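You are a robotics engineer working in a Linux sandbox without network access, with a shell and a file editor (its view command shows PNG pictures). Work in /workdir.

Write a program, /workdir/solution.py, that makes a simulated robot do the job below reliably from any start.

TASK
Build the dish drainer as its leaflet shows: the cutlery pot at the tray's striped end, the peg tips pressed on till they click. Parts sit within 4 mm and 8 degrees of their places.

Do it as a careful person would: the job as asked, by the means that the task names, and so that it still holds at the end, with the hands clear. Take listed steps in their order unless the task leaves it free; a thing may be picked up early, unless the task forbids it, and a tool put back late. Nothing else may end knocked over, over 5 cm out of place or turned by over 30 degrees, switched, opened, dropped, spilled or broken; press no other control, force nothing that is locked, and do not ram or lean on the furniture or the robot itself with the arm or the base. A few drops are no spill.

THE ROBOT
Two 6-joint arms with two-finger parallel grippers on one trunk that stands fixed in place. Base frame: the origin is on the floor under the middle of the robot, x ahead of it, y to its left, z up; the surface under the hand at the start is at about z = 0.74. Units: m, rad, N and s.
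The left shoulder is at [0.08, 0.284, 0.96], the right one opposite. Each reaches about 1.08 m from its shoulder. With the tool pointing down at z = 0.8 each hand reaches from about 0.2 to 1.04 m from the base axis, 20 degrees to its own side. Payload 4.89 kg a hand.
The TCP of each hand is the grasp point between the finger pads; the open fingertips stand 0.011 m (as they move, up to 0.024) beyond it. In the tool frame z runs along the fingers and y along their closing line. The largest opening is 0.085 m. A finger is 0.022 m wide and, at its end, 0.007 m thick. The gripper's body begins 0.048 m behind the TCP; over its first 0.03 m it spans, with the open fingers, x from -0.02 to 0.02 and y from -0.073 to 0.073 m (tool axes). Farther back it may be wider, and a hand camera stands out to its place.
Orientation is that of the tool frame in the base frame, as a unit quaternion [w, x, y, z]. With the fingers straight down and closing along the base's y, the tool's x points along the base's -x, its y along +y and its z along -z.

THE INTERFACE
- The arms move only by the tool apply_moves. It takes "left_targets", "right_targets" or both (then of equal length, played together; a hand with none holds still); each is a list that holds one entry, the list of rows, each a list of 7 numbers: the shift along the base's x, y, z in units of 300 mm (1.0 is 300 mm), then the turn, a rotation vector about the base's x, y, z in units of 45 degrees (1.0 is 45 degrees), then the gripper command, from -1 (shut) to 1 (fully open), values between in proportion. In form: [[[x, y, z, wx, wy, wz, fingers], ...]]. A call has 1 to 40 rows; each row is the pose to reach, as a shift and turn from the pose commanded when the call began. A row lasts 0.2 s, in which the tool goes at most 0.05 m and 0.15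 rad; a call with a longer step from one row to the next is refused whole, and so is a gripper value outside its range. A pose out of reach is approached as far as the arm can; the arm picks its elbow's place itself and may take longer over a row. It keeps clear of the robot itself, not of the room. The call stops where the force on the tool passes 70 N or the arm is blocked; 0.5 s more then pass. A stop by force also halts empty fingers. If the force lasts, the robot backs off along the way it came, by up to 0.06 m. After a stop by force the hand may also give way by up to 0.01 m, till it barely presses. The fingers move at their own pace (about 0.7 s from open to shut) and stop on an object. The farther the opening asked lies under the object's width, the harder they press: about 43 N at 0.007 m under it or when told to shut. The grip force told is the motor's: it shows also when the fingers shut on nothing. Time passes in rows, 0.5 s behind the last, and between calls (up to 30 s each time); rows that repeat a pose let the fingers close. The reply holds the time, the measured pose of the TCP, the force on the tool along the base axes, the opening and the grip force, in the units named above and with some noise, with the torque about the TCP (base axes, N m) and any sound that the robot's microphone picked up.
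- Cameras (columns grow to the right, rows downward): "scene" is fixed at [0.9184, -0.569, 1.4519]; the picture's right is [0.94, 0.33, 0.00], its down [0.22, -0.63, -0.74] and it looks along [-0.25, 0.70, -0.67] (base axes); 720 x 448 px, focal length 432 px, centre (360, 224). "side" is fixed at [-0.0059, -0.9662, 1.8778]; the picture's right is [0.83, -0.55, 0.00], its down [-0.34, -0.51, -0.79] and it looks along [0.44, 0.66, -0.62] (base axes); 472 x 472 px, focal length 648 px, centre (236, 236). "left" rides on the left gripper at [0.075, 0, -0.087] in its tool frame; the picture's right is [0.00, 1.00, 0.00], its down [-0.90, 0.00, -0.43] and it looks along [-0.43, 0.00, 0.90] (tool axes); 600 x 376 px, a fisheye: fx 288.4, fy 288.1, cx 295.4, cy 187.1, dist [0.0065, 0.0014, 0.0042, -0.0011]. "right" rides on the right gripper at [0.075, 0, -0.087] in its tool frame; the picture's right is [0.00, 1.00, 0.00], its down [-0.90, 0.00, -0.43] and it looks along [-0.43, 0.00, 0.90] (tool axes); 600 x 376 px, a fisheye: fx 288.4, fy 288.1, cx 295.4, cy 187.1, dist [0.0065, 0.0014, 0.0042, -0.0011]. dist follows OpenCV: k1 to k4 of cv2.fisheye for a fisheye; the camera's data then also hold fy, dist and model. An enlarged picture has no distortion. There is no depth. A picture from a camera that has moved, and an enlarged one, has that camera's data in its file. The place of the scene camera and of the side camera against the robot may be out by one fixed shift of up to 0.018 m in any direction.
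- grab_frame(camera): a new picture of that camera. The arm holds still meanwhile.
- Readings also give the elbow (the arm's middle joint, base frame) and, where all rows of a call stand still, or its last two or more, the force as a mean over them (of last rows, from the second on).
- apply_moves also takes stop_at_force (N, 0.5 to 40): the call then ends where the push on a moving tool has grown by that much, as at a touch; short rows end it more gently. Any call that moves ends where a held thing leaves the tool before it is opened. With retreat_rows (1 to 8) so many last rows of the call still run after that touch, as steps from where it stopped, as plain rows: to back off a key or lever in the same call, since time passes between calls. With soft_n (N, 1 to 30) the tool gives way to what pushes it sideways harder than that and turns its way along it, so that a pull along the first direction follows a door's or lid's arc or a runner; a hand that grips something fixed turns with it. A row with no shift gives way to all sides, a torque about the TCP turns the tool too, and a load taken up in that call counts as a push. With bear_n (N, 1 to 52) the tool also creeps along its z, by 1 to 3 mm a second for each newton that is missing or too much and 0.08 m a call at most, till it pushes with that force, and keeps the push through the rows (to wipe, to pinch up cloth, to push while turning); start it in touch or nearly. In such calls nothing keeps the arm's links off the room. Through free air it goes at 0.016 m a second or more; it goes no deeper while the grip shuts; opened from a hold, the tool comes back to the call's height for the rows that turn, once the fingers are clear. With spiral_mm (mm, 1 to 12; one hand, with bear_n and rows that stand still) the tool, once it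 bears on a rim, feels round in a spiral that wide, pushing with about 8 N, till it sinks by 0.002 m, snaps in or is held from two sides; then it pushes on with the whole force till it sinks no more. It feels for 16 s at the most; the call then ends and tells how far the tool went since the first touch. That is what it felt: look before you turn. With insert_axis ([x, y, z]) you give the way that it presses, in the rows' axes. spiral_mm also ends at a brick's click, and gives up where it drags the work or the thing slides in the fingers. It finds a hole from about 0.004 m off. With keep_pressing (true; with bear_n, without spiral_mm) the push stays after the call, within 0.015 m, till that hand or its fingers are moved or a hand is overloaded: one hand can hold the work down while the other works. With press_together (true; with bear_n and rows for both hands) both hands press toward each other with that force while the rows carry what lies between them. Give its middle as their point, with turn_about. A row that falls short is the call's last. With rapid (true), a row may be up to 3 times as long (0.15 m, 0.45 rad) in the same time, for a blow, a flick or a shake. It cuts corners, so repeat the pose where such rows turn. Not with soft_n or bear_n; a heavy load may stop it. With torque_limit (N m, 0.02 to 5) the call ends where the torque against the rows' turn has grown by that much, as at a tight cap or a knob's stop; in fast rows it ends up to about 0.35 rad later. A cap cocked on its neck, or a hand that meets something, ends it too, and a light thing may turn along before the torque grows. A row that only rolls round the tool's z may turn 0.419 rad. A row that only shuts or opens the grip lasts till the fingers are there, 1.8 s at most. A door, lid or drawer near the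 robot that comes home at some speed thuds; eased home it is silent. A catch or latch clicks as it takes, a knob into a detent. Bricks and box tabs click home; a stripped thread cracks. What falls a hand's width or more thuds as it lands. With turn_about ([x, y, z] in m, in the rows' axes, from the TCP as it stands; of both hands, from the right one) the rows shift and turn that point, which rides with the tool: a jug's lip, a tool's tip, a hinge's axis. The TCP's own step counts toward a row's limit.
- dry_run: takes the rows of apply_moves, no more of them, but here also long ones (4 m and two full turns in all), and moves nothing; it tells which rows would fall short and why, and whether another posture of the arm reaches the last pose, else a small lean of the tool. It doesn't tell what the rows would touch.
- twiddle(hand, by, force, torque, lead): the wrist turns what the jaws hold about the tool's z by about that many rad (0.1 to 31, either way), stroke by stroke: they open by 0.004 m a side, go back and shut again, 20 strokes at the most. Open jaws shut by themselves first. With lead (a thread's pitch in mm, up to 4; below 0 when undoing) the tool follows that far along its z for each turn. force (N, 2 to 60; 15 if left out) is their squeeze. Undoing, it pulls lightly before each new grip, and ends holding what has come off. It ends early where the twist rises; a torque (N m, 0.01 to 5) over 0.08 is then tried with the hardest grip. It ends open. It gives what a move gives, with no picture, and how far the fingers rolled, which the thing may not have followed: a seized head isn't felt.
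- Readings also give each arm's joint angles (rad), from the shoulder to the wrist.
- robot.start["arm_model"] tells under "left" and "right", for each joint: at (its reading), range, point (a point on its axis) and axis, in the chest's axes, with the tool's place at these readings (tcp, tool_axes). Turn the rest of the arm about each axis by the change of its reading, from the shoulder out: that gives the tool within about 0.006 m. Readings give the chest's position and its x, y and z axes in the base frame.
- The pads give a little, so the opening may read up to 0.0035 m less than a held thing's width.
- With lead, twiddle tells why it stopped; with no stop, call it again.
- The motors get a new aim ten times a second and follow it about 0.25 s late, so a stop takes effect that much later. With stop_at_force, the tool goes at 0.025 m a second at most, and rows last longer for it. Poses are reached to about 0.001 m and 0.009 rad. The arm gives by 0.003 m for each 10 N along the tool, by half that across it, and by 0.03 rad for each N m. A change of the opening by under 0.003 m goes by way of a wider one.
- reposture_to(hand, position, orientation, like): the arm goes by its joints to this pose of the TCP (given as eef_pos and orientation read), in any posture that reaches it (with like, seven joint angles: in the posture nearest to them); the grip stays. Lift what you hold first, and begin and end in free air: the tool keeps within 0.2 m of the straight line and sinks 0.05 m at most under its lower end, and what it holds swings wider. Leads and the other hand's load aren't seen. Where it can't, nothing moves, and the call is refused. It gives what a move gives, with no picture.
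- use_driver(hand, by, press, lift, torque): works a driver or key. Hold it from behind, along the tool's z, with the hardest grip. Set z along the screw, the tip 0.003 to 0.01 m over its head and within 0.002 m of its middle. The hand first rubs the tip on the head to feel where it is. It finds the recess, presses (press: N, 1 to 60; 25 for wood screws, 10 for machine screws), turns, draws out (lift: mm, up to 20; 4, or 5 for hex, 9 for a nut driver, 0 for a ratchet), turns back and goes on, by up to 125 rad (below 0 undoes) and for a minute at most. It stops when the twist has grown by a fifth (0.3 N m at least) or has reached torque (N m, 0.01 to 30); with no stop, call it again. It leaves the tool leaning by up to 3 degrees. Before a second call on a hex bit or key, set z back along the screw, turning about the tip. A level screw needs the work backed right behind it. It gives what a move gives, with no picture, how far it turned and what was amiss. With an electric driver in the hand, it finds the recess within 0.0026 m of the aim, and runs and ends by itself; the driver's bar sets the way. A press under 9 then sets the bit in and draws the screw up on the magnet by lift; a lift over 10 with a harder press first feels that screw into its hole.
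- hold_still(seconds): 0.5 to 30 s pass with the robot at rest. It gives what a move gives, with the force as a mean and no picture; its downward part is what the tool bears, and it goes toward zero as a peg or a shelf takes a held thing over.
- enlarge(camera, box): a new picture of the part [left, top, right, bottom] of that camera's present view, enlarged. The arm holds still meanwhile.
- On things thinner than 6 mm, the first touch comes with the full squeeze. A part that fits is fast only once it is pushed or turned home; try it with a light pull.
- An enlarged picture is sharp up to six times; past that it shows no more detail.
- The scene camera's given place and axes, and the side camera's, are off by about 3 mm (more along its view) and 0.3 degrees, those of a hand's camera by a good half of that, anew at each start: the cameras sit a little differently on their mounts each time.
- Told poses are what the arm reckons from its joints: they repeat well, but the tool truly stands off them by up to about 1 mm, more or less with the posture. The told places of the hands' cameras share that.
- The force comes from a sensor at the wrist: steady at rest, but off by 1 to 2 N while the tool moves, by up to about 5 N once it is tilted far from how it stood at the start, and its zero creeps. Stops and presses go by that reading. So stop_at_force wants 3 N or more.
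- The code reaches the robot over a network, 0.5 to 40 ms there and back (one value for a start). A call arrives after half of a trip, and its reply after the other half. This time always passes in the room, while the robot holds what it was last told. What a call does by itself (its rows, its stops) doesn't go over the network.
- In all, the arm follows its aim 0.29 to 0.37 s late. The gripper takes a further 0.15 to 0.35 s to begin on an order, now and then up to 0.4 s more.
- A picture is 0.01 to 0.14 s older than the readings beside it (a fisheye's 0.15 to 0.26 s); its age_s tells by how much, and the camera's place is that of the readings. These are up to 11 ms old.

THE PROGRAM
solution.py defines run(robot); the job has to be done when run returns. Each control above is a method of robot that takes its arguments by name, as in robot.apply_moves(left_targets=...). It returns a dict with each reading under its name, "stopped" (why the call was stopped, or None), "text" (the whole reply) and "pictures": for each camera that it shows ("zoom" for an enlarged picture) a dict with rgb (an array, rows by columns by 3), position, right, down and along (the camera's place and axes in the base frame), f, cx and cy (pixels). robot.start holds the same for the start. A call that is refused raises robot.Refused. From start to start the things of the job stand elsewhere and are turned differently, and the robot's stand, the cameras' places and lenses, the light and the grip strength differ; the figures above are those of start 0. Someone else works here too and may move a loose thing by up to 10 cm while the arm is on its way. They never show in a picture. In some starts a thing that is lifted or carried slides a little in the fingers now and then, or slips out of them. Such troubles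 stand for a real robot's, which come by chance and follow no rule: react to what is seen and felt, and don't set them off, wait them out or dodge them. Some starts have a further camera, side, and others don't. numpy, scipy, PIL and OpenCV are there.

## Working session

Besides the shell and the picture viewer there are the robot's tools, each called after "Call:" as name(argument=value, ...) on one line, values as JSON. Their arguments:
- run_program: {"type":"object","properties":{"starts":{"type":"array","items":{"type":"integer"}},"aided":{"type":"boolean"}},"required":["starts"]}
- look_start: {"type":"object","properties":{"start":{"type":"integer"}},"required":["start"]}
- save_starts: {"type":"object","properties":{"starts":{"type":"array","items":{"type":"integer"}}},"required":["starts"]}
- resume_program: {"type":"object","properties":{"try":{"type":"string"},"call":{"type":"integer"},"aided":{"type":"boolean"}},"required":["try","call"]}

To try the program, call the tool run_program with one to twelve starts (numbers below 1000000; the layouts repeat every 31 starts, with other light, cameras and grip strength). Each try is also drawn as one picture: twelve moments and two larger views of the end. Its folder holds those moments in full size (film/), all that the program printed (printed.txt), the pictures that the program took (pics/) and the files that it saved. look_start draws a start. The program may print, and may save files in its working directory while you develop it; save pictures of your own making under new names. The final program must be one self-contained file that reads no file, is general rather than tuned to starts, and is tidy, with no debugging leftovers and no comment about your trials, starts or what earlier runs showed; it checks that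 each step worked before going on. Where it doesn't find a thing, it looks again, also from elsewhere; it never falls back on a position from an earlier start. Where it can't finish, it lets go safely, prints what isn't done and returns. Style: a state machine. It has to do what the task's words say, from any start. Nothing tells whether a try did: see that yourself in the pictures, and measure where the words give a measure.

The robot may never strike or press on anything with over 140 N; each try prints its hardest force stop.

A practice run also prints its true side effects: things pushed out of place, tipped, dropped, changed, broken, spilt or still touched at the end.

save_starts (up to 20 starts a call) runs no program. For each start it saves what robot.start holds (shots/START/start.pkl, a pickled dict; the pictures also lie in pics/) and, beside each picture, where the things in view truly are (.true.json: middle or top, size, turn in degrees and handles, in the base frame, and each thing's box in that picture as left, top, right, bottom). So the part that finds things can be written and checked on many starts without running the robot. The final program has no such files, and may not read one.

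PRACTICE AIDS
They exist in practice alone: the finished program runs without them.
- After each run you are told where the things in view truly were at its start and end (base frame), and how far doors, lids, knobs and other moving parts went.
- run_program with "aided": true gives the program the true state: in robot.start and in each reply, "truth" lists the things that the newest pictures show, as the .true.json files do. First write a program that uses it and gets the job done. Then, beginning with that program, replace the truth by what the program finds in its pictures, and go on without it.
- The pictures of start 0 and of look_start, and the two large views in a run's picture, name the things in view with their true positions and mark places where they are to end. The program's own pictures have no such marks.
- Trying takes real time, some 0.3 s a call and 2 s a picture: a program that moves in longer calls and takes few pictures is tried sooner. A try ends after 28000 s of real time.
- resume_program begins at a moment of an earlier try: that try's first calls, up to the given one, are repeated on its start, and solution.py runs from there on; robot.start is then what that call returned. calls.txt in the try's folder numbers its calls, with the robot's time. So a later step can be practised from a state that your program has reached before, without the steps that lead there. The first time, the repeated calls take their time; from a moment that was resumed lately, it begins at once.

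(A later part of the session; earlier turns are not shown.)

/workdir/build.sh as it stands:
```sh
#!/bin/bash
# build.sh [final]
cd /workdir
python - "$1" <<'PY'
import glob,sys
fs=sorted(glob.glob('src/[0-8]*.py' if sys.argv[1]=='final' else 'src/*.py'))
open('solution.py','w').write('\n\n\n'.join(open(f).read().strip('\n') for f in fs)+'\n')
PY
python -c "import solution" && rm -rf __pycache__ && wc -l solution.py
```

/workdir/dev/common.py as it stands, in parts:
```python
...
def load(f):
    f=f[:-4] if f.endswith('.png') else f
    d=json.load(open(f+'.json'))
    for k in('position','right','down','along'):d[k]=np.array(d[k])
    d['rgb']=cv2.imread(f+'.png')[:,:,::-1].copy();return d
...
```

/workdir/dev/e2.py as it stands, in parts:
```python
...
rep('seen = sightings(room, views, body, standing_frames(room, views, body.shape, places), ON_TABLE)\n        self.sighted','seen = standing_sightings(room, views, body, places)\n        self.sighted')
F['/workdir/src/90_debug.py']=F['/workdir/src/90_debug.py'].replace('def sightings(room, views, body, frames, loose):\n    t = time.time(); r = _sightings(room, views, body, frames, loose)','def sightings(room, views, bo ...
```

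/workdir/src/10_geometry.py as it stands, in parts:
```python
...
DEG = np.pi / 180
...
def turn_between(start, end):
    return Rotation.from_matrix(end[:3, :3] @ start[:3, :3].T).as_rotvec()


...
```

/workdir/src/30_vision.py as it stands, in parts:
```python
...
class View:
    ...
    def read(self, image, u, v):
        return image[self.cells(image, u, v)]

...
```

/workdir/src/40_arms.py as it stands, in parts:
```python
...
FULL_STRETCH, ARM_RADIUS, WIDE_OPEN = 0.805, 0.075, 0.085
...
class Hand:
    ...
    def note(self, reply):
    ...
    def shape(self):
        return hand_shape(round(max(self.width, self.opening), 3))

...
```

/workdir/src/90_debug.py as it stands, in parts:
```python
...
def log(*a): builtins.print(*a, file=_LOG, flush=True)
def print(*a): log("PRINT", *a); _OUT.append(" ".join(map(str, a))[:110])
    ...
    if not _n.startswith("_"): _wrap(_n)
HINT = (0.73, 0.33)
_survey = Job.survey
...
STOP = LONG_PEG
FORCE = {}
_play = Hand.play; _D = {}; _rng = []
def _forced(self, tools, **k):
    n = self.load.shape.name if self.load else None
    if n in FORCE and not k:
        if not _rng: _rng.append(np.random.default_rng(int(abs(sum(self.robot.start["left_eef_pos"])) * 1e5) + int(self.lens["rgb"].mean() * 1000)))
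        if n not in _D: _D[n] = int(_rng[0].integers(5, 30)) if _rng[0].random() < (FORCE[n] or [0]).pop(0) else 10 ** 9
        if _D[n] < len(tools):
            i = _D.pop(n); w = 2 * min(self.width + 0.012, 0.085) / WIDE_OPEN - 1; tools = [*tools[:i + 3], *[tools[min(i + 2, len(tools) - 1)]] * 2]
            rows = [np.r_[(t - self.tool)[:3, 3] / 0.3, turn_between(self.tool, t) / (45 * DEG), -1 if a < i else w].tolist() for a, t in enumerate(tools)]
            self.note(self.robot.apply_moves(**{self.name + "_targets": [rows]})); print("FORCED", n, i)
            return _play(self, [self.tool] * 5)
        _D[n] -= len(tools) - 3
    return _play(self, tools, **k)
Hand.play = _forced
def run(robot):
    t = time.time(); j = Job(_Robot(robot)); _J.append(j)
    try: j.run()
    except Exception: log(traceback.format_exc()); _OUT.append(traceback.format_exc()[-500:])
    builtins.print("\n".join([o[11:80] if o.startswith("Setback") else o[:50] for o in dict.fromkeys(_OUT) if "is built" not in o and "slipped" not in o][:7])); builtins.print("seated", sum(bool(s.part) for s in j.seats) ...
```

```bash
cd /workdir; python - <<'E'
f='src/90_debug.py';t=open(f).read()
t=t.replace('HINT = (0.73, 0.33)','HINT = None').replace('FORCE = {}\n','FORCE = {"bearer": 0.85, "rail": 0.7}\n')
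i=t.index('def _forced');j=t.index('Hand.play = _forced')
t=t[:i]+'''def _forced(self, tools, **k):
    n = self.load.shape.name if self.load else None
    if n in FORCE and not k and self.load not in _D and len(tools) > 9:
        if not _rng: _rng.append(np.random.default_rng(int(abs(sum(self.robot.start["left_eef_pos"])) * 1e5) + int(self.lens["rgb"].mean() * 1000)))
        _D[self.load] = 1
        if _rng[0].random() < FORCE[n]:
            i = int(_rng[0].integers(0, min(len(tools) - 5, 30))); w = 2 * min(self.width + 0.012, 0.085) / WIDE_OPEN - 1; N = len(tools); tools = [*tools[:i + 3], *[tools[min(i + 2, len(tools) - 1)]] * 2]
            rows = [np.r_[(t - self.tool)[:3, 3] / 0.3, turn_between(self.tool, t) / (45 * DEG), -1 if a < i else w].tolist() for a, t in enumerate(tools)]
            self.note(self.robot.apply_moves(**{self.name + "_targets": [rows]})); log("FORCED", n, i, N); _F.append(n[:4])
            return _play(self, [self.tool] * 5)
    return _play(self, tools, **k)
_F = []
'''+t[j:]
t=t.replace('builtins.print("seated",','builtins.print(*_F, "seated",').replace('''and "slipped" not in o]''','''and "slipped" not in o and "Not done" not in o]''').replace(', {k[:4]: round(v) for k, v in j.robot.t.items()})',')')
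open(f,'w').write(t)
E
./build.sh
```

```text
2187 solution.py
```

Call:
run_program(starts=[29,60,91,23,54,28,59,20,51,24,25,26], aided=true)

```text
start 29: the program ran to its end; ended at 393 s after 179 calls; force stops 0; side effects: none; picture: runs/024_start29/film.png
truly, at the start (base frame, m): enamel drainer tray middle [0.636, 0.074, 0.747], turned -91.0 degrees; notched bearer middle [0.719, 0.398, 0.754], turned -84.0 degrees; drilled rail middle [0.655, 0.261, 0.753], turned -1.0 degrees; notched bearer middle [0.487, 0.45, 0.754], turned 101.0 degrees; drilled rail middle [0.719, 0.316, 0.753], turned 3.0 degrees; short peg middle [0.552, -0.158, 0.784], turned -90.0 degrees; short peg middle [0.552, -0.206, 0.784], turned -90.0 degrees; short peg middle [0.602, -0.158, 0.784], turned -90.0 degrees; short peg middle [0.602, -0.206, 0.784], turned -90.0 degrees; short peg middle [0.652, -0.158, 0.784], turned -90.0 degrees; short peg middle [0.652, -0.206, 0.784], turned -90.0 degrees; long peg middle [0.702, -0.158, 0.806], turned -90.0 degrees; long peg middle [0.702, -0.206, 0.806], turned -90.0 degrees; cutlery pot middle [0.697, -0.318, 0.782], turned -174.0 degrees; pot divider middle [0.757, -0.182, 0.793], turned -90.0 degrees; peg tip middle [0.572, -0.298, 0.749], turned 159.0 degrees
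truly, at the end (base frame, m): enamel drainer tray middle [0.596, 0.054, 0.747], turned -90.0 degrees; notched bearer middle [0.595, -0.05, 0.758], turned -90.0 degrees; drilled rail middle [0.546, 0.055, 0.769], turned -90.0 degrees; notched bearer middle [0.596, 0.16, 0.758], turned 90.0 degrees; drilled rail middle [0.646, 0.055, 0.769], turned -90.0 degrees; short peg middle [0.552, -0.158, 0.784], turned -90.0 degrees; short peg middle [0.552, -0.206, 0.784], turned -90.0 degrees; short peg middle [0.602, -0.158, 0.784], turned -90.0 degrees; short peg middle [0.602, -0.206, 0.784], turned -90.0 degrees; short peg middle [0.652, -0.158, 0.784], turned -90.0 degrees; short peg middle [0.652, -0.206, 0.784], turned -90.0 degrees; long peg middle [0.702, -0.158, 0.806], turned -90.0 degrees; long peg middle [0.702, -0.206, 0.806], turned -90.0 degrees; cutlery pot middle [0.697, -0.318, 0.782], turned -174.0 degrees; pot divider middle [0.757, -0.182, 0.793], turned -90.0 degrees; peg tip middle [0.572, -0.298, 0.749], turned 159.0 degrees

bear rail seated 4 calls 179 1815s

start 60: the program ran to its end; ended at 479 s after 207 calls; force stops 0; side effects: none; picture: runs/024_start60/film.png
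truly, at the start (base frame, m): enamel drainer tray middle [0.636, 0.074, 0.747], turned -91.0 degrees; notched bearer middle [0.719, 0.398, 0.754], turned -84.0 degrees; drilled rail middle [0.655, 0.261, 0.753], turned -1.0 degrees; notched bearer middle [0.487, 0.45, 0.754], turned 101.0 degrees; drilled rail middle [0.719, 0.316, 0.753], turned 3.0 degrees; short peg middle [0.552, -0.158, 0.784], turned -90.0 degrees; short peg middle [0.552, -0.206, 0.784], turned -90.0 degrees; short peg middle [0.602, -0.158, 0.784], turned -90.0 degrees; short peg middle [0.602, -0.206, 0.784], turned -90.0 degrees; short peg middle [0.652, -0.158, 0.784], turned -90.0 degrees; short peg middle [0.652, -0.206, 0.784], turned -90.0 degrees; long peg middle [0.702, -0.158, 0.806], turned -90.0 degrees; long peg middle [0.702, -0.206, 0.806], turned -90.0 degrees; cutlery pot middle [0.697, -0.318, 0.782], turned -174.0 degrees; pot divider middle [0.757, -0.182, 0.793], turned -90.0 degrees; peg tip middle [0.572, -0.298, 0.749], turned 159.0 degrees
truly, at the end (base frame, m): enamel drainer tray middle [0.596, 0.055, 0.747], turned -90.0 degrees; notched bearer middle [0.596, -0.051, 0.758], turned -90.0 degrees; drilled rail middle [0.547, 0.054, 0.769], turned -90.0 degrees; notched bearer middle [0.597, 0.159, 0.758], turned 90.0 degrees; drilled rail middle [0.647, 0.055, 0.769], turned -90.0 degrees; short peg middle [0.552, -0.158, 0.784], turned -90.0 degrees; short peg middle [0.552, -0.206, 0.784], turned -90.0 degrees; short peg middle [0.602, -0.158, 0.784], turned -90.0 degrees; short peg middle [0.602, -0.206, 0.784], turned -90.0 degrees; short peg middle [0.652, -0.158, 0.784], turned -90.0 degrees; short peg middle [0.652, -0.206, 0.784], turned -90.0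 degrees; long peg middle [0.702, -0.158, 0.806], turned -90.0 degrees; long peg middle [0.702, -0.206, 0.806], turned -90.0 degrees; cutlery pot middle [0.697, -0.318, 0.782], turned -174.0 degrees; pot divider middle [0.757, -0.182, 0.793], turned -90.0 degrees; peg tip middle [0.572, -0.298, 0.749], turned 159.0 degrees

bear bear rail seated 4 calls 207 2087s

start 91: the program ran to its end; ended at 489 s after 208 calls; force stops 0; side effects: none; picture: runs/024_start91/film.png
truly, at the start (base frame, m): enamel drainer tray middle [0.636, 0.074, 0.747], turned -91.0 degrees; notched bearer middle [0.719, 0.398, 0.754], turned -84.0 degrees; drilled rail middle [0.655, 0.261, 0.753], turned -1.0 degrees; notched bearer middle [0.487, 0.45, 0.754], turned 101.0 degrees; drilled rail middle [0.719, 0.316, 0.753], turned 3.0 degrees; short peg middle [0.552, -0.158, 0.784], turned -90.0 degrees; short peg middle [0.552, -0.206, 0.784], turned -90.0 degrees; short peg middle [0.602, -0.158, 0.784], turned -90.0 degrees; short peg middle [0.602, -0.206, 0.784], turned -90.0 degrees; short peg middle [0.652, -0.158, 0.784], turned -90.0 degrees; short peg middle [0.652, -0.206, 0.784], turned -90.0 degrees; long peg middle [0.702, -0.158, 0.806], turned -90.0 degrees; long peg middle [0.702, -0.206, 0.806], turned -90.0 degrees; cutlery pot middle [0.697, -0.318, 0.782], turned -174.0 degrees; pot divider middle [0.757, -0.182, 0.793], turned -90.0 degrees; peg tip middle [0.572, -0.298, 0.749], turned 159.0 degrees
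truly, at the end (base frame, m): enamel drainer tray middle [0.596, 0.054, 0.747], turned -91.0 degrees; notched bearer middle [0.594, -0.051, 0.758], turned -91.0 degrees; drilled rail middle [0.546, 0.054, 0.769], turned -91.0 degrees; notched bearer middle [0.598, 0.159, 0.758], turned 90.0 degrees; drilled rail middle [0.646, 0.053, 0.769], turned -91.0 degrees; short peg middle [0.552, -0.158, 0.784], turned -90.0 degrees; short peg middle [0.552, -0.206, 0.784], turned -90.0 degrees; short peg middle [0.602, -0.158, 0.784], turned -90.0 degrees; short peg middle [0.602, -0.206, 0.784], turned -90.0 degrees; short peg middle [0.652, -0.158, 0.784], turned -90.0 degrees; short peg middle [0.652, -0.206, 0.784], turned -90.0 degrees; long peg middle [0.702, -0.158, 0.806], turned -90.0 degrees; long peg middle [0.702, -0.206, 0.806], turned -90.0 degrees; cutlery pot middle [0.697, -0.318, 0.782], turned -174.0 degrees; pot divider middle [0.757, -0.182, 0.793], turned -90.0 degrees; peg tip middle [0.572, -0.298, 0.749], turned 159.0 degrees

bear rail rail seated 4 calls 208 2485s

start 23: the program ran to its end; ended at 747 s after 292 calls; force stops 0; side effects: none; picture: runs/024_start23/film.png
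truly, at the start (base frame, m): enamel drainer tray middle [0.69, 0.077, 0.747], turned -93.0 degrees; notched bearer middle [0.593, 0.517, 0.754], turned -95.0 degrees; drilled rail middle [0.626, 0.276, 0.753], turned -178.0 degrees; notched bearer middle [0.672, 0.426, 0.754], turned -75.0 degrees; drilled rail middle [0.75, 0.342, 0.753], turned -178.0 degrees; short peg middle [0.552, -0.158, 0.784], turned -90.0 degrees; short peg middle [0.552, -0.206, 0.784], turned -90.0 degrees; short peg middle [0.602, -0.158, 0.784], turned -90.0 degrees; short peg middle [0.602, -0.206, 0.784], turned -90.0 degrees; short peg middle [0.652, -0.158, 0.784], turned -90.0 degrees; short peg middle [0.652, -0.206, 0.784], turned -90.0 degrees; long peg middle [0.702, -0.158, 0.806], turned -90.0 degrees; long peg middle [0.702, -0.206, 0.806], turned -90.0 degrees; cutlery pot middle [0.867, -0.294, 0.782], turned -99.0 degrees; pot divider middle [0.757, -0.182, 0.793], turned -90.0 degrees; peg tip middle [0.656, -0.301, 0.749], turned -85.0 degrees
truly, at the end (base frame, m): enamel drainer tray middle [0.612, 0.048, 0.747], turned -93.0 degrees; notched bearer middle [0.607, -0.057, 0.758], turned -93.0 degrees; drilled rail middle [0.563, 0.05, 0.769], turned -93.0 degrees; notched bearer middle [0.618, 0.153, 0.758], turned 88.0 degrees; drilled rail middle [0.663, 0.046, 0.769], turned -93.0 degrees; short peg middle [0.552, -0.158, 0.784], turned -90.0 degrees; short peg middle [0.552, -0.206, 0.784], turned -90.0 degrees; short peg middle [0.602, -0.158, 0.784], turned -90.0 degrees; short peg middle [0.602, -0.206, 0.784], turned -90.0 degrees; short peg middle [0.652, -0.158, 0.784], turned -90.0 degrees; short peg middle [0.652, -0.206, 0.784], turned -90.0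 degrees; long peg middle [0.702, -0.158, 0.806], turned -90.0 degrees; long peg middle [0.702, -0.206, 0.806], turned -90.0 degrees; cutlery pot middle [0.867, -0.294, 0.782], turned -99.0 degrees; pot divider middle [0.757, -0.182, 0.793], turned -90.0 degrees; peg tip middle [0.656, -0.301, 0.749], turned -85.0 degrees
approach: the bearer is not where it should be.
bear bear rail rail seated 4 calls 292 3406s

start 54: the program ran to its end; ended at 525 s after 220 calls; force stops 0; side effects: none; picture: runs/024_start54/film.png
truly, at the start (base frame, m): enamel drainer tray middle [0.69, 0.077, 0.747], turned -93.0 degrees; notched bearer middle [0.593, 0.517, 0.754], turned -95.0 degrees; drilled rail middle [0.626, 0.276, 0.753], turned -178.0 degrees; notched bearer middle [0.672, 0.426, 0.754], turned -75.0 degrees; drilled rail middle [0.75, 0.342, 0.753], turned -178.0 degrees; short peg middle [0.552, -0.158, 0.784], turned -90.0 degrees; short peg middle [0.552, -0.206, 0.784], turned -90.0 degrees; short peg middle [0.602, -0.158, 0.784], turned -90.0 degrees; short peg middle [0.602, -0.206, 0.784], turned -90.0 degrees; short peg middle [0.652, -0.158, 0.784], turned -90.0 degrees; short peg middle [0.652, -0.206, 0.784], turned -90.0 degrees; long peg middle [0.702, -0.158, 0.806], turned -90.0 degrees; long peg middle [0.702, -0.206, 0.806], turned -90.0 degrees; cutlery pot middle [0.867, -0.294, 0.782], turned -99.0 degrees; pot divider middle [0.757, -0.182, 0.793], turned -90.0 degrees; peg tip middle [0.656, -0.301, 0.749], turned -85.0 degrees
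truly, at the end (base frame, m): enamel drainer tray middle [0.61, 0.048, 0.747], turned -93.0 degrees; notched bearer middle [0.606, -0.057, 0.758], turned 87.0 degrees; drilled rail middle [0.56, 0.05, 0.769], turned -93.0 degrees; notched bearer middle [0.615, 0.153, 0.758], turned -92.0 degrees; drilled rail middle [0.661, 0.046, 0.769], turned -93.0 degrees; short peg middle [0.552, -0.158, 0.784], turned -90.0 degrees; short peg middle [0.552, -0.206, 0.784], turned -90.0 degrees; short peg middle [0.602, -0.158, 0.784], turned -90.0 degrees; short peg middle [0.602, -0.206, 0.784], turned -90.0 degrees; short peg middle [0.652, -0.158, 0.784], turned -90.0 degrees; short peg middle [0.652, -0.206, 0.784], turned -90.0 degrees; long peg middle [0.702, -0.158, 0.806], turned -90.0 degrees; long peg middle [0.702, -0.206, 0.806], turned -90.0 degrees; cutlery pot middle [0.867, -0.294, 0.782], turned -99.0 degrees; pot divider middle [0.757, -0.182, 0.793], turned -90.0 degrees; peg tip middle [0.656, -0.301, 0.749], turned -85.0 degrees
approach: the bearer is not where it should be.
bear rail seated 4 calls 220 2775s

start 28: the program ran to its end; ended at 519 s after 218 calls; force stops 0; side effects: none; picture: runs/024_start28/film.png
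truly, at the start (base frame, m): enamel drainer tray middle [0.607, 0.145, 0.747], turned 175.0 degrees; notched bearer middle [0.677, 0.451, 0.754], turned -70.0 degrees; drilled rail middle [0.582, 0.313, 0.753], turned -2.0 degrees; notched bearer middle [0.692, 0.567, 0.754], turned -74.0 degrees; drilled rail middle [0.616, 0.37, 0.753], turned 2.0 degrees; short peg middle [0.502, -0.108, 0.784], turned -90.0 degrees; short peg middle [0.502, -0.156, 0.784], turned -90.0 degrees; short peg middle [0.552, -0.108, 0.784], turned -90.0 degrees; short peg middle [0.552, -0.156, 0.784], turned -90.0 degrees; short peg middle [0.602, -0.108, 0.784], turned -90.0 degrees; short peg middle [0.602, -0.156, 0.784], turned -90.0 degrees; long peg middle [0.652, -0.108, 0.806], turned -90.0 degrees; long peg middle [0.652, -0.156, 0.806], turned -90.0 degrees; cutlery pot middle [0.818, -0.259, 0.782], turned 151.0 degrees; pot divider middle [0.707, -0.132, 0.793], turned -90.0 degrees; peg tip middle [0.442, -0.169, 0.749], turned 4.0 degrees
truly, at the end (base frame, m): enamel drainer tray middle [0.567, 0.096, 0.747], turned 175.0 degrees; notched bearer middle [0.672, 0.087, 0.758], turned -5.0 degrees; drilled rail middle [0.572, 0.146, 0.769], turned 175.0 degrees; notched bearer middle [0.463, 0.105, 0.758], turned -5.0 degrees; drilled rail middle [0.563, 0.046, 0.769], turned 175.0 degrees; short peg middle [0.502, -0.108, 0.784], turned -90.0 degrees; short peg middle [0.502, -0.156, 0.784], turned -90.0 degrees; short peg middle [0.552, -0.108, 0.784], turned -90.0 degrees; short peg middle [0.552, -0.156, 0.784], turned -90.0 degrees; short peg middle [0.602, -0.108, 0.784], turned -90.0 degrees; short peg middle [0.602, -0.156, 0.784], turned -90.0 degrees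; long peg middle [0.652, -0.108, 0.806], turned -90.0 degrees; long peg middle [0.652, -0.156, 0.806], turned -90.0 degrees; cutlery pot middle [0.818, -0.259, 0.782], turned 151.0 degrees; pot divider middle [0.707, -0.132, 0.793], turned -90.0 degrees; peg tip middle [0.442, -0.169, 0.749], turned 4.0 degrees

bear bear seated 4 calls 218 1399s

start 59: the program ran to its end; ended at 1208 s after 421 calls; force stops 0; side effects: none; picture: runs/024_start59/film.png
truly, at the start (base frame, m): enamel drainer tray middle [0.607, 0.145, 0.747], turned 175.0 degrees; notched bearer middle [0.677, 0.451, 0.754], turned -70.0 degrees; drilled rail middle [0.582, 0.313, 0.753], turned -2.0 degrees; notched bearer middle [0.692, 0.567, 0.754], turned -74.0 degrees; drilled rail middle [0.616, 0.37, 0.753], turned 2.0 degrees; short peg middle [0.502, -0.108, 0.784], turned -90.0 degrees; short peg middle [0.502, -0.156, 0.784], turned -90.0 degrees; short peg middle [0.552, -0.108, 0.784], turned -90.0 degrees; short peg middle [0.552, -0.156, 0.784], turned -90.0 degrees; short peg middle [0.602, -0.108, 0.784], turned -90.0 degrees; short peg middle [0.602, -0.156, 0.784], turned -90.0 degrees; long peg middle [0.652, -0.108, 0.806], turned -90.0 degrees; long peg middle [0.652, -0.156, 0.806], turned -90.0 degrees; cutlery pot middle [0.818, -0.259, 0.782], turned 151.0 degrees; pot divider middle [0.707, -0.132, 0.793], turned -90.0 degrees; peg tip middle [0.442, -0.169, 0.749], turned 4.0 degrees
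truly, at the end (base frame, m): enamel drainer tray middle [0.568, 0.096, 0.747], turned 175.0 degrees; notched bearer middle [0.673, 0.087, 0.758], turned -5.0 degrees; drilled rail middle [0.572, 0.146, 0.769], turned 175.0 degrees; notched bearer middle [0.464, 0.105, 0.758], turned 175.0 degrees; drilled rail middle [0.565, 0.046, 0.769], turned 175.0 degrees; short peg middle [0.502, -0.108, 0.784], turned -90.0 degrees; short peg middle [0.502, -0.156, 0.784], turned -90.0 degrees; short peg middle [0.552, -0.108, 0.784], turned -90.0 degrees; short peg middle [0.552, -0.156, 0.784], turned -90.0 degrees; short peg middle [0.602, -0.108, 0.784], turned -90.0 degrees; short peg middle [0.602, -0.156, 0.784], turned -90.0 degrees; long peg middle [0.652, -0.108, 0.806], turned -90.0 degrees; long peg middle [0.652, -0.156, 0.806], turned -90.0 degrees; cutlery pot middle [0.818, -0.259, 0.782], turned 151.0 degrees; pot divider middle [0.707, -0.132, 0.793], turned -90.0 degrees; peg tip middle [0.442, -0.169, 0.749], turned 4.0 degrees
set_aside: the rail is not where it should be.
approach: the rail is not where it should be.
bear bear rail rail seated 4 calls 421 4278s

start 20: the program ran to its end; ended at 609 s after 227 calls; force stops 0; side effects: none; picture: runs/024_start20/film.png
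truly, at the start (base frame, m): enamel drainer tray middle [0.681, 0.031, 0.747], turned -169.0 degrees; notched bearer middle [0.5, 0.536, 0.754], turned -76.0 degrees; drilled rail middle [0.504, 0.273, 0.753], turned 3.0 degrees; notched bearer middle [0.695, 0.42, 0.754], turned -101.0 degrees; drilled rail middle [0.563, 0.199, 0.753], turned -177.0 degrees; short peg middle [0.552, -0.158, 0.784], turned -90.0 degrees; short peg middle [0.552, -0.206, 0.784], turned -90.0 degrees; short peg middle [0.602, -0.158, 0.784], turned -90.0 degrees; short peg middle [0.602, -0.206, 0.784], turned -90.0 degrees; short peg middle [0.652, -0.158, 0.784], turned -90.0 degrees; short peg middle [0.652, -0.206, 0.784], turned -90.0 degrees; long peg middle [0.702, -0.158, 0.806], turned -90.0 degrees; long peg middle [0.702, -0.206, 0.806], turned -90.0 degrees; cutlery pot middle [0.759, -0.303, 0.782], turned 60.0 degrees; pot divider middle [0.757, -0.182, 0.793], turned -90.0 degrees; peg tip middle [0.478, -0.252, 0.749], turned -2.0 degrees
truly, at the end (base frame, m): enamel drainer tray middle [0.622, 0.012, 0.747], turned -169.0 degrees; notched bearer middle [0.725, 0.032, 0.758], turned 11.0 degrees; drilled rail middle [0.504, 0.273, 0.753], turned 3.0 degrees; notched bearer middle [0.519, -0.008, 0.758], turned -169.0 degrees; drilled rail middle [0.313, -0.14, 0.753], turned 90.0 degrees; short peg middle [0.552, -0.158, 0.784], turned -90.0 degrees; short peg middle [0.552, -0.206, 0.784], turned -90.0 degrees; short peg middle [0.602, -0.158, 0.784], turned -90.0 degrees; short peg middle [0.602, -0.206, 0.784], turned -90.0 degrees; short peg middle [0.652, -0.158, 0.784], turned -90.0 degrees; short peg middle [0.652, -0.206, 0.784], turned -90.0 degrees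; long peg middle [0.702, -0.158, 0.806], turned -90.0 degrees; long peg middle [0.702, -0.206, 0.806], turned -90.0 degrees; cutlery pot middle [0.759, -0.303, 0.782], turned 60.0 degrees; pot divider middle [0.757, -0.182, 0.793], turned -90.0 degrees; peg tip middle [0.478, -0.252, 0.749], turned -2.0 degrees
set_aside: the left arm was stopped: out of reach.
bear bear rail seated 2 calls 227 3052s

start 51: the program ran to its end; ended at 651 s after 251 calls; force stops 0; side effects: none; picture: runs/024_start51/film.png
truly, at the start (base frame, m): enamel drainer tray middle [0.681, 0.031, 0.747], turned -169.0 degrees; notched bearer middle [0.5, 0.536, 0.754], turned -76.0 degrees; drilled rail middle [0.504, 0.273, 0.753], turned 3.0 degrees; notched bearer middle [0.695, 0.42, 0.754], turned -101.0 degrees; drilled rail middle [0.563, 0.199, 0.753], turned -177.0 degrees; short peg middle [0.552, -0.158, 0.784], turned -90.0 degrees; short peg middle [0.552, -0.206, 0.784], turned -90.0 degrees; short peg middle [0.602, -0.158, 0.784], turned -90.0 degrees; short peg middle [0.602, -0.206, 0.784], turned -90.0 degrees; short peg middle [0.652, -0.158, 0.784], turned -90.0 degrees; short peg middle [0.652, -0.206, 0.784], turned -90.0 degrees; long peg middle [0.702, -0.158, 0.806], turned -90.0 degrees; long peg middle [0.702, -0.206, 0.806], turned -90.0 degrees; cutlery pot middle [0.759, -0.303, 0.782], turned 60.0 degrees; pot divider middle [0.757, -0.182, 0.793], turned -90.0 degrees; peg tip middle [0.478, -0.252, 0.749], turned -2.0 degrees
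truly, at the end (base frame, m): enamel drainer tray middle [0.621, 0.01, 0.747], turned -169.0 degrees; notched bearer middle [0.724, 0.031, 0.758], turned -169.0 degrees; drilled rail middle [0.63, -0.039, 0.769], turned -169.0 degrees; notched bearer middle [0.518, -0.01, 0.758], turned -169.0 degrees; drilled rail middle [0.611, 0.059, 0.769], turned -169.0 degrees; short peg middle [0.552, -0.158, 0.784], turned -90.0 degrees; short peg middle [0.552, -0.206, 0.784], turned -90.0 degrees; short peg middle [0.602, -0.158, 0.784], turned -90.0 degrees; short peg middle [0.602, -0.206, 0.784], turned -90.0 degrees; short peg middle [0.652, -0.158, 0.784], turned -90.0 degrees; short peg middle [0.652, -0.206, 0.784], turned -90.0 degrees; long peg middle [0.702, -0.158, 0.806], turned -90.0 degrees; long peg middle [0.702, -0.206, 0.806], turned -90.0 degrees; cutlery pot middle [0.759, -0.303, 0.782], turned 60.0 degrees; pot divider middle [0.757, -0.182, 0.793], turned -90.0 degrees; peg tip middle [0.478, -0.252, 0.749], turned -2.0 degrees

bear rail rail seated 4 calls 251 3442s

start 24: the program ran to its end; ended at 662 s after 265 calls; force stops 0; side effects: none; picture: runs/024_start24/film.png
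truly, at the start (base frame, m): enamel drainer tray middle [0.658, 0.111, 0.747], turned -169.0 degrees; notched bearer middle [0.787, 0.461, 0.754], turned -93.0 degrees; drilled rail middle [0.677, 0.299, 0.753], turned -2.0 degrees; notched bearer middle [0.728, 0.555, 0.754], turned -90.0 degrees; drilled rail middle [0.779, 0.376, 0.753], turned -5.0 degrees; short peg middle [0.602, -0.108, 0.784], turned -90.0 degrees; short peg middle [0.602, -0.156, 0.784], turned -90.0 degrees; short peg middle [0.652, -0.108, 0.784], turned -90.0 degrees; short peg middle [0.652, -0.156, 0.784], turned -90.0 degrees; short peg middle [0.702, -0.108, 0.784], turned -90.0 degrees; short peg middle [0.702, -0.156, 0.784], turned -90.0 degrees; long peg middle [0.752, -0.108, 0.806], turned -90.0 degrees; long peg middle [0.752, -0.156, 0.806], turned -90.0 degrees; cutlery pot middle [0.748, -0.263, 0.782], turned -107.0 degrees; pot divider middle [0.807, -0.132, 0.793], turned -90.0 degrees; peg tip middle [0.537, -0.185, 0.749], turned -120.0 degrees
truly, at the end (base frame, m): enamel drainer tray middle [0.598, 0.042, 0.747], turned -168.0 degrees; notched bearer middle [0.701, 0.063, 0.758], turned 11.0 degrees; drilled rail middle [0.589, 0.09, 0.769], turned -169.0 degrees; notched bearer middle [0.496, 0.02, 0.758], turned 12.0 degrees; drilled rail middle [0.608, -0.008, 0.769], turned -168.0 degrees; short peg middle [0.602, -0.108, 0.784], turned -90.0 degrees; short peg middle [0.602, -0.156, 0.784], turned -90.0 degrees; short peg middle [0.652, -0.108, 0.784], turned -90.0 degrees; short peg middle [0.652, -0.156, 0.784], turned -90.0 degrees; short peg middle [0.702, -0.108, 0.784], turned -90.0 degrees; short peg middle [0.702, -0.156, 0.784], turned -90.0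 degrees; long peg middle [0.752, -0.108, 0.806], turned -90.0 degrees; long peg middle [0.752, -0.156, 0.806], turned -90.0 degrees; cutlery pot middle [0.748, -0.263, 0.782], turned -107.0 degrees; pot divider middle [0.807, -0.132, 0.793], turned -90.0 degrees; peg tip middle [0.537, -0.185, 0.749], turned -120.0 degrees

bear bear rail rail seated 4 calls 265 3124s

start 25: the program ran to its end; ended at 749 s after 294 calls; force stops 0; side effects: none; picture: runs/024_start25/film.png
truly, at the start (base frame, m): enamel drainer tray middle [0.884, 0.062, 0.747], turned -152.0 degrees; notched bearer middle [0.916, 0.4, 0.754], turned -85.0 degrees; drilled rail middle [0.904, 0.26, 0.753], turned 2.0 degrees; notched bearer middle [0.955, 0.489, 0.754], turned 115.0 degrees; drilled rail middle [0.93, 0.342, 0.753], turned -1.0 degrees; short peg middle [0.802, -0.158, 0.784], turned -90.0 degrees; short peg middle [0.802, -0.206, 0.784], turned -90.0 degrees; short peg middle [0.852, -0.158, 0.784], turned -90.0 degrees; short peg middle [0.852, -0.206, 0.784], turned -90.0 degrees; short peg middle [0.902, -0.158, 0.784], turned -90.0 degrees; short peg middle [0.902, -0.206, 0.784], turned -90.0 degrees; long peg middle [0.952, -0.158, 0.806], turned -90.0 degrees; long peg middle [0.952, -0.206, 0.806], turned -90.0 degrees; cutlery pot middle [0.94, -0.324, 0.782], turned -6.0 degrees; pot divider middle [1.007, -0.182, 0.793], turned -90.0 degrees; peg tip middle [0.689, -0.204, 0.749], turned -165.0 degrees
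truly, at the end (base frame, m): enamel drainer tray middle [0.683, -0.045, 0.747], turned -152.0 degrees; notched bearer middle [0.775, 0.007, 0.758], turned -151.0 degrees; drilled rail middle [0.659, -0.001, 0.769], turned -151.0 degrees; notched bearer middle [0.591, -0.095, 0.758], turned -151.0 degrees; drilled rail middle [0.707, -0.088, 0.769], turned -151.0 degrees; short peg middle [0.802, -0.158, 0.784], turned -90.0 degrees; short peg middle [0.802, -0.206, 0.784], turned -90.0 degrees; short peg middle [0.852, -0.158, 0.784], turned -90.0 degrees; short peg middle [0.852, -0.206, 0.784], turned -90.0 degrees; short peg middle [0.902, -0.158, 0.784], turned -90.0 degrees; short peg middle [0.902, -0.206, 0.784], turned -90.0 degrees; long peg middle [0.952, -0.158, 0.806], turned -90.0 degrees; long peg middle [0.952, -0.206, 0.806], turned -90.0 degrees; cutlery pot middle [0.94, -0.324, 0.782], turned -6.0 degrees; pot divider middle [1.007, -0.182, 0.793], turned -90.0 degrees; peg tip middle [0.689, -0.204, 0.749], turned -165.0 degrees
grasp: the fingers met something at the bearer.
approach: the bearer is not where it should be.
bear bear rail rail seated 4 calls 294 3557s

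start 26: the program ran to its end; ended at 584 s after 241 calls; force stops 0; side effects: none; picture: runs/024_start26/film.png
truly, at the start (base frame, m): enamel drainer tray middle [0.843, 0.039, 0.747], turned -98.0 degrees; notched bearer middle [0.69, 0.527, 0.754], turned -65.0 degrees; drilled rail middle [0.78, 0.24, 0.753], turned 4.0 degrees; notched bearer middle [0.729, 0.408, 0.754], turned -80.0 degrees; drilled rail middle [0.671, 0.333, 0.753], turned -8.0 degrees; short peg middle [0.702, -0.158, 0.784], turned -90.0 degrees; short peg middle [0.702, -0.206, 0.784], turned -90.0 degrees; short peg middle [0.752, -0.158, 0.784], turned -90.0 degrees; short peg middle [0.752, -0.206, 0.784], turned -90.0 degrees; short peg middle [0.802, -0.158, 0.784], turned -90.0 degrees; short peg middle [0.802, -0.206, 0.784], turned -90.0 degrees; long peg middle [0.852, -0.158, 0.806], turned -90.0 degrees; long peg middle [0.852, -0.206, 0.806], turned -90.0 degrees; cutlery pot middle [0.968, -0.316, 0.782], turned -125.0 degrees; pot divider middle [0.907, -0.182, 0.793], turned -90.0 degrees; peg tip middle [0.589, -0.209, 0.749], turned 138.0 degrees
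truly, at the end (base frame, m): enamel drainer tray middle [0.606, 0.04, 0.747], turned -97.0 degrees; notched bearer middle [0.595, -0.065, 0.758], turned 83.0 degrees; drilled rail middle [0.658, 0.034, 0.769], turned -97.0 degrees; notched bearer middle [0.62, 0.144, 0.758], turned -97.0 degrees; drilled rail middle [0.559, 0.046, 0.769], turned -97.0 degrees; short peg middle [0.702, -0.158, 0.784], turned -90.0 degrees; short peg middle [0.702, -0.206, 0.784], turned -90.0 degrees; short peg middle [0.752, -0.158, 0.784], turned -90.0 degrees; short peg middle [0.752, -0.206, 0.784], turned -90.0 degrees; short peg middle [0.802, -0.158, 0.784], turned -90.0 degrees; short peg middle [0.802, -0.206, 0.784], turned -90.0 degrees; long peg middle [0.852, -0.158, 0.806], turned -90.0 degrees; long peg middle [0.852, -0.206, 0.806], turned -90.0 degrees; cutlery pot middle [0.968, -0.316, 0.782], turned -125.0 degrees; pot divider middle [0.907, -0.182, 0.793], turned -90.0 degrees; peg tip middle [0.589, -0.209, 0.749], turned 138.0 degrees

bear bear rail rail seated 4 calls 241 2945s
```

```bash
cd /workdir; grep -n "plan \|PRINT\|FORCED" runs/024_start20/log.txt | cut -c1-150 | uniq -f1 | tail -22; grep "out of reach" runs/024_start20/log.txt | grep "  c" | cut -c1-330 | head -4; echo; grep "plan \|PRINT\|FORCED" runs/024_start59/log.txt | cut -c1-130 | tail -24; grep -c DRAG_OUT runs/024_*/log.txt | tr '\n' ' '
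```

```text
35:   plan tray left cost 0.1 grip [  0.  -93.5  15. ] tilt 0 draw_tray 0.4s goal [620.4  11.4 740.8] r[-169.4    0.     0. ]
48:   plan bearer left cost 6.5 grip [ 0.   0.  27.5] tilt 30 carry 0.6s goal [724.   32.1 744.9] r[-79.   0.   0.]
60:FORCED bearer 1 24
62:PRINT Setback in carry: the bearer has slipped out of the fingers.
91:   plan bearer left cost 6.5 grip [ 0.   0.  27.5] tilt 30 carry 0.4s goal [723.4  32.5 744.7] r[-79.1   0.    0. ]
118:   plan bearer left cost 2.5 grip [-20.   0.  19.] tilt 10 carry 0.4s goal [518.7  -7.6 745.2] r[-79.1   0.    0. ]
129:FORCED bearer 12 23
131:PRINT Setback in carry: the bearer has slipped out of the fingers.
159:   plan bearer left cost 8.0 grip [ 0.   0.  27.5] tilt 31 carry 8.4s goal [517.8  -8.2 745.2] r[-79.1   0.    0. ]
185:   plan rail left cost 0.1 grip [ 0.  0. 15.] tilt 0 carry 0.2s goal [613.3  61.4 757. ] r[-169.4    0.     0. ]
196:FORCED rail 0 15
198:PRINT Setback in carry: the rail has slipped out of the fingers.
226:   plan rail left cost 7.7 grip [ 0. 13. 13.] tilt 1 set_aside 256.6s goal [ 305.4 -143.8  752. ] r[120.   0.  36.]
237:PRINT Setback in set_aside: the left arm was stopped: out of reach.
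275:   plan rail left cost 5.9 grip [ 0. 13. 13.] tilt 0 set_aside 227.7s goal [ 305.4 -143.8  752. ] r[120.   0.  36.]
286:PRINT Setback in set_aside: the left arm was stopped: out of reach.
329:   plan rail left cost 8.1 grip [ 0. 13. 13.] tilt 20 set_aside 117.3s goal [ 304.4 -140.   752. ] r[90.  0. 36.]
340:PRINT Setback in set_aside: the left arm was stopped: out of reach.
356:PRINT Not done: a rail is not fitted; a rail is not fitted; a long peg is not fitted; a long peg is not fitted; a pot is not fitted; a tip is not 
     c175 t461 l n21  [ 322.5 -109.2  838.7] F [2.4 1.8 0.3] w26.0 g28 left hand out of reach, approached as far as the arm can: row 14 (row 14: the arm would meet the other arm; short by 0.016 m and 0.052 rad)
     c176 t462 l n9  [ 322.4 -109.   838.8] F [2.4 1.7 0.5] w26.0 g28 left hand out of reach, approached as far as the arm can: row 3 (row 3: the arm would meet the other arm; short by 0.03 m and 0.087 rad)
     c177 t463 l n9  [ 322.4 -109.   838.8] F [2.2 1.7 0.4] w26.0 g28 left hand out of reach, approached as far as the arm can: row 3 (row 3: the arm would meet the other arm; short by 0.03 m and 0.087 rad)
     c178 t465 l n9  [ 322.4 -109.   838.8] F [2.3 1.9 0.4] w26.0 g28 left hand out of reach, approached as far as the arm can: row 3 (row 3: the arm would meet the other arm; short by 0.03 m and 0.087 rad)

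   plan bearer left cost 5.0 grip [  0. -10.  14.] tilt 10 set_aside 81.4s goal [337.1 408.1 755.6] r[150.   0.  90.]
   plan bearer left cost 4.7 grip [  0. -10.  14.] tilt 10 set_aside 130.8s goal [350.9 408.1 755.6] r[-150.    0.   90.]
   plan bearer left cost 4.7 grip [  0. -10.  14.] tilt 10 set_aside 231.1s goal [337.1 408.1 755.6] r[150.   0.  90.]
   plan bearer left cost 5.0 grip [ 0.   0.  30.5] tilt 20 set_aside 211.6s goal [330.3 420.  755.6] r[90.  0. 90.]
   plan bearer left cost 8.5 grip [ 0.   0.  27.5] tilt 45 carry 3.6s goal [672.   87.1 745.4] r[-94.9   0.    0. ]
   plan bearer left cost 6.5 grip [ 0.   0.  27.5] tilt 30 carry 1.3s goal [465.  106.1 745. ] r[-95.3   0.    0. ]
FORCED bearer 14 24
PRINT Setback in carry: the bearer has slipped out of the fingers.
   plan bearer left cost 0.7 grip [ 0.  0. 19.] tilt 5 carry 0.2s goal [464.3 105.1 745.3] r[-95.2   0.    0. ]
   plan rail right cost 3.5 grip [ 0.  0. 15.] tilt 0 carry 2.4s goal [572.2 145.9 758.2] r[175.1   0.    0. ]
FORCED rail 8 36
PRINT Setback in carry: the rail has slipped out of the fingers.
   plan rail left cost 6.0 grip [  0. -13.  13.] tilt 9 set_aside 147.8s goal [280.2 313.4 752.3] r[-30.  -0. -36.]
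PRINT Setback in set_aside: the rail is not where it should be.
   plan rail left cost 8.2 grip [0. 0. 0.] tilt 20 set_aside 134.2s goal [278.7 350.9 770.4] r[ -30.   -0. -126.]
PRINT Setback in approach: the rail is not where it should be.
   plan rail left cost 8.3 grip [0. 0. 0.] tilt 20 set_aside 93.9s goal [304.  429.5 770.4] r[   0.    0. -126.]
   plan rail left cost 8.2 grip [  0. -13.  13.] tilt 20 set_aside 16.3s goal [304.  432.4 752.3] r[  0.   0. -36.]
   plan rail right cost 3.4 grip [ 0.  0. 15.] tilt 0 carry 0.1s goal [572.7 145.1 757.4] r[174.9   0.    0. ]
   plan rail left cost 0.4 grip [ 0.  0. 15.] tilt 0 carry 0.0s goal [563.   46.7 757.4] r[175.1   0.    0. ]
FORCED rail 24 35
PRINT Setback in carry: the rail has slipped out of the fingers.
   plan rail left cost 0.6 grip [ 0.  0. 15.] tilt 7 carry 0.1s goal [564.1  46.2 757.9] r[175.1   0.    0. ]
PRINT Not done: a long peg is not fitted; a long peg is not fitted; a pot is not fitted; a tip is not fitted; a tip is not fitted;
runs/024_start20/log.txt:0 runs/024_start23/log.txt:0 runs/024_start24/log.txt:1 runs/024_start25/log.txt:0 runs/024_start26/log.txt:0 runs/024_start28/log.txt:1 runs/024_start29/log.txt:0 runs/024_start51/log.txt:0 runs/024_start54/log.txt:0 runs/024_start59/log.txt:2 runs/024_start60/log.txt:0 runs/024_start91/log.txt:0 
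```

```bash
cd /workdir; sed -n '226,360p' runs/024_start20/log.txt | grep -v "^     c[0-9]* t[0-9]* [lr] n[0-9]*  \[[^a-z]*w[0-9.]* g[0-9]*$" | cut -c1-210 | head -70; grep "plan \|PRINT\|FORCED\|confirm#" runs/024_start59/log.txt | cut -c1-130 | head -14
```

```text
   plan rail left cost 7.7 grip [ 0. 13. 13.] tilt 1 set_aside 256.6s goal [ 305.4 -143.8  752. ] r[120.   0.  36.]
APPROACH rail
   track#27 v62 rail(1) share 0.99 n233 d[ 0.1 -0.3  0.4] t[-0.7  0.1  0. ] -> [560.8 213.2 754.7] r[-177.2   -0.2   90.2]
GRASP rail
     c172 t453 l n8 stop_a=8 [560.4 226.3 782.7] F [0.1 0.6 1.4] w38.7 g0
SET_ASIDE rail
     c175 t461 l n21  [ 322.5 -109.2  838.7] F [2.4 1.8 0.3] w26.0 g28 left hand out of reach, approached as far as the arm can: row 14 (row 14: the arm would meet the other arm; short by 0.016 m and 0.052 rad)
PRINT Setback in set_aside: the left arm was stopped: out of reach.
RECOVER rail
RESUME rail
SET_ASIDE rail
     c176 t462 l n9  [ 322.4 -109.   838.8] F [2.4 1.7 0.5] w26.0 g28 left hand out of reach, approached as far as the arm can: row 3 (row 3: the arm would meet the other arm; short by 0.03 m and 0.087 rad)
PRINT Setback in set_aside: the left arm was stopped: out of reach.
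RECOVER rail
RESUME rail
SET_ASIDE rail
     c177 t463 l n9  [ 322.4 -109.   838.8] F [2.2 1.7 0.4] w26.0 g28 left hand out of reach, approached as far as the arm can: row 3 (row 3: the arm would meet the other arm; short by 0.03 m and 0.087 rad)
PRINT Setback in set_aside: the left arm was stopped: out of reach.
RECOVER rail
RESUME rail
SET_ASIDE rail
     c178 t465 l n9  [ 322.4 -109.   838.8] F [2.3 1.9 0.4] w26.0 g28 left hand out of reach, approached as far as the arm can: row 3 (row 3: the arm would meet the other arm; short by 0.03 m and 0.087 rad)
PRINT Setback in set_aside: the left arm was stopped: out of reach.
RECOVER rail
RESUME rail
SET_ASIDE rail
     c179 t466 l n9  [ 322.4 -109.   838.8] F [2.3 1.7 0.3] w26.0 g28 left hand out of reach, approached as far as the arm can: row 3 (row 3: the arm would meet the other arm; short by 0.03 m and 0.087 rad)
PRINT Setback in set_aside: the left arm was stopped: out of reach.
RECOVER rail
RESUME rail
SET_ASIDE rail
     c180 t467 l n9  [ 322.4 -109.   838.8] F [2.3 1.9 0.3] w26.0 g27 left hand out of reach, approached as far as the arm can: row 3 (row 3: the arm would meet the other arm; short by 0.03 m and 0.087 rad)
PRINT Setback in set_aside: the left arm was stopped: out of reach.
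RECOVER rail
RESUME rail
UNLOAD rail
   track#28 v63 rail(1) share 1.00 n45 d[-0.   0.  -0.3] t[-0.  -0.   0.1] -> [ 301.2 -146.6  787.1] r[120.   -0.1  90. ]
     c184 t477 l n17 stop_a=4 [ 312.4 -140.1  782.9] F [-0.1  0.4  2.3] w26.0 g27 stopped in row 15 (left hand): the force on the tool changed by as much as was asked; the commanded pose now lies on the row's l
   track#29 v65 rail(1) share 0.97 n231 d[0.3 0.  1.1] t[ 0.1  0.2 -0. ] -> [ 301.  -146.5  754.5] r[120.   -0.2  90.1]
RESUME rail
CHOOSE 
   plan rail left cost 5.9 grip [ 0. 13. 13.] tilt 0 set_aside 227.7s goal [ 305.4 -143.8  752. ] r[120.   0.  36.]
APPROACH rail
   track#30 v67 rail(1) share 0.98 n233 d[-0.1 -0.1 -0.1] t[-0.1  0.3 -0. ] -> [ 300.9 -146.5  754.5] r[120.   -0.3  90.4]
GRASP rail
     c193 t517 l n8 stop_a=8 [ 312.5 -140.9  783. ] F [0.2 0.4 1.2] w39.2 g0
SET_ASIDE rail
     c196 t524 l n16  [ 298.5 -147.7  809.9] F [1.9 1.4 0.2] w26.0 g28 left hand out of reach, approached as far as the arm can: row 9 (row 9: the arm would meet the other arm; short by 0.002 m and 0.087 rad)
PRINT Setback in set_aside: the left arm was stopped: out of reach.
RECOVER rail
RESUME rail
SET_ASIDE rail
     c197 t525 l n10  [ 298.5 -147.6  809.9] F [2.  1.2 0.3] w26.0 g28 left hand out of reach, approached as far as the arm can: row 3 (row 3: the arm would meet the other arm; short by 0.002 m and 0.105 rad)
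PRINT Setback in set_aside: the left arm was stopped: out of reach.
RECOVER rail
RESUME rail
SET_ASIDE rail
     c198 t526 l n10  [ 298.5 -147.6  809.8] F [1.9 1.1 0.5] w26.0 g28 left hand out of reach, approached as far as the arm can: row 3 (row 3: the arm would meet the other arm; short by 0.002 m and 0.105 rad)
PRINT Setback in set_aside: the left arm was stopped: out of reach.
RECOVER rail
RESUME rail
SET_ASIDE rail
     c199 t528 l n10  [ 298.5 -147.6  809.8] F [2.  1.2 0.4] w26.0 g27 left hand out of reach, approached as far as the arm can: row 3 (row 3: the arm would meet the other arm; short by 0.002 m and 0.105 rad)
PRINT Setback in set_aside: the left arm was stopped: out of reach.
RECOVER rail
RESUME rail
SET_ASIDE rail
     c200 t529 l n10  [ 298.5 -147.6  809.9] F [2.  1.3 0.1] w26.0 g28 left hand out of reach, approached as far as the arm can: row 3 (row 3: the arm would meet the other arm; short by 0.002 m and 0.105 rad)
PRINT Setback in set_aside: the left arm was stopped: out of reach.
RECOVER rail
   plan tray left cost 0.0 grip [  0.  -93.5  15. ] tilt 0 draw_tray 0.1s goal [567.1  95.4 742.2] r[174.9   0.   -0. ]
   plan bearer left cost 0.2 grip [ 0.  0. 19.] tilt 0 carry 0.1s goal [671.7  87.1 745.4] r[-95.1   0.    0. ]
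FORCED bearer 7 27
PRINT Setback in carry: the bearer has slipped out of the fingers.
   confirm#5 v26 bearer starts 8 share 0.89 n460 [668.9 356.  752.2] r[-0.6 -0.3 90.2]
   confirm#6 v26 bearer starts 4 share 0.89 n460 [668.9 356.  752.2] r[-0.6 -0.3 90.3]
   plan bearer left cost -1.0 grip 0 tilt 0 drag_out 18.3s goal [808.9 346.  752.2] r[-0.6 -0.3 90.3]
   plan bearer left cost -0.5 grip 0 tilt 0 drag_out 9.6s goal [848.7 355.5 752. ] r[-0.6 -0.1 88.3]
   plan bearer left cost 5.0 grip [  0. -10.  14.] tilt 10 set_aside 81.4s goal [337.1 408.1 755.6] r[150.   0.  90.]
   plan bearer left cost 4.7 grip [  0. -10.  14.] tilt 10 set_aside 130.8s goal [350.9 408.1 755.6] r[-150.    0.   90.]
   plan bearer left cost 4.7 grip [  0. -10.  14.] tilt 10 set_aside 231.1s goal [337.1 408.1 755.6] r[150.   0.  90.]
   plan bearer left cost 5.0 grip [ 0.   0.  30.5] tilt 20 set_aside 211.6s goal [330.3 420.  755.6] r[90.  0. 90.]
   plan bearer left cost 8.5 grip [ 0.   0.  27.5] tilt 45 carry 3.6s goal [672.   87.1 745.4] r[-94.9   0.    0. ]
   plan bearer left cost 6.5 grip [ 0.   0.  27.5] tilt 30 carry 1.3s goal [465.  106.1 745. ] r[-95.3   0.    0. ]
```

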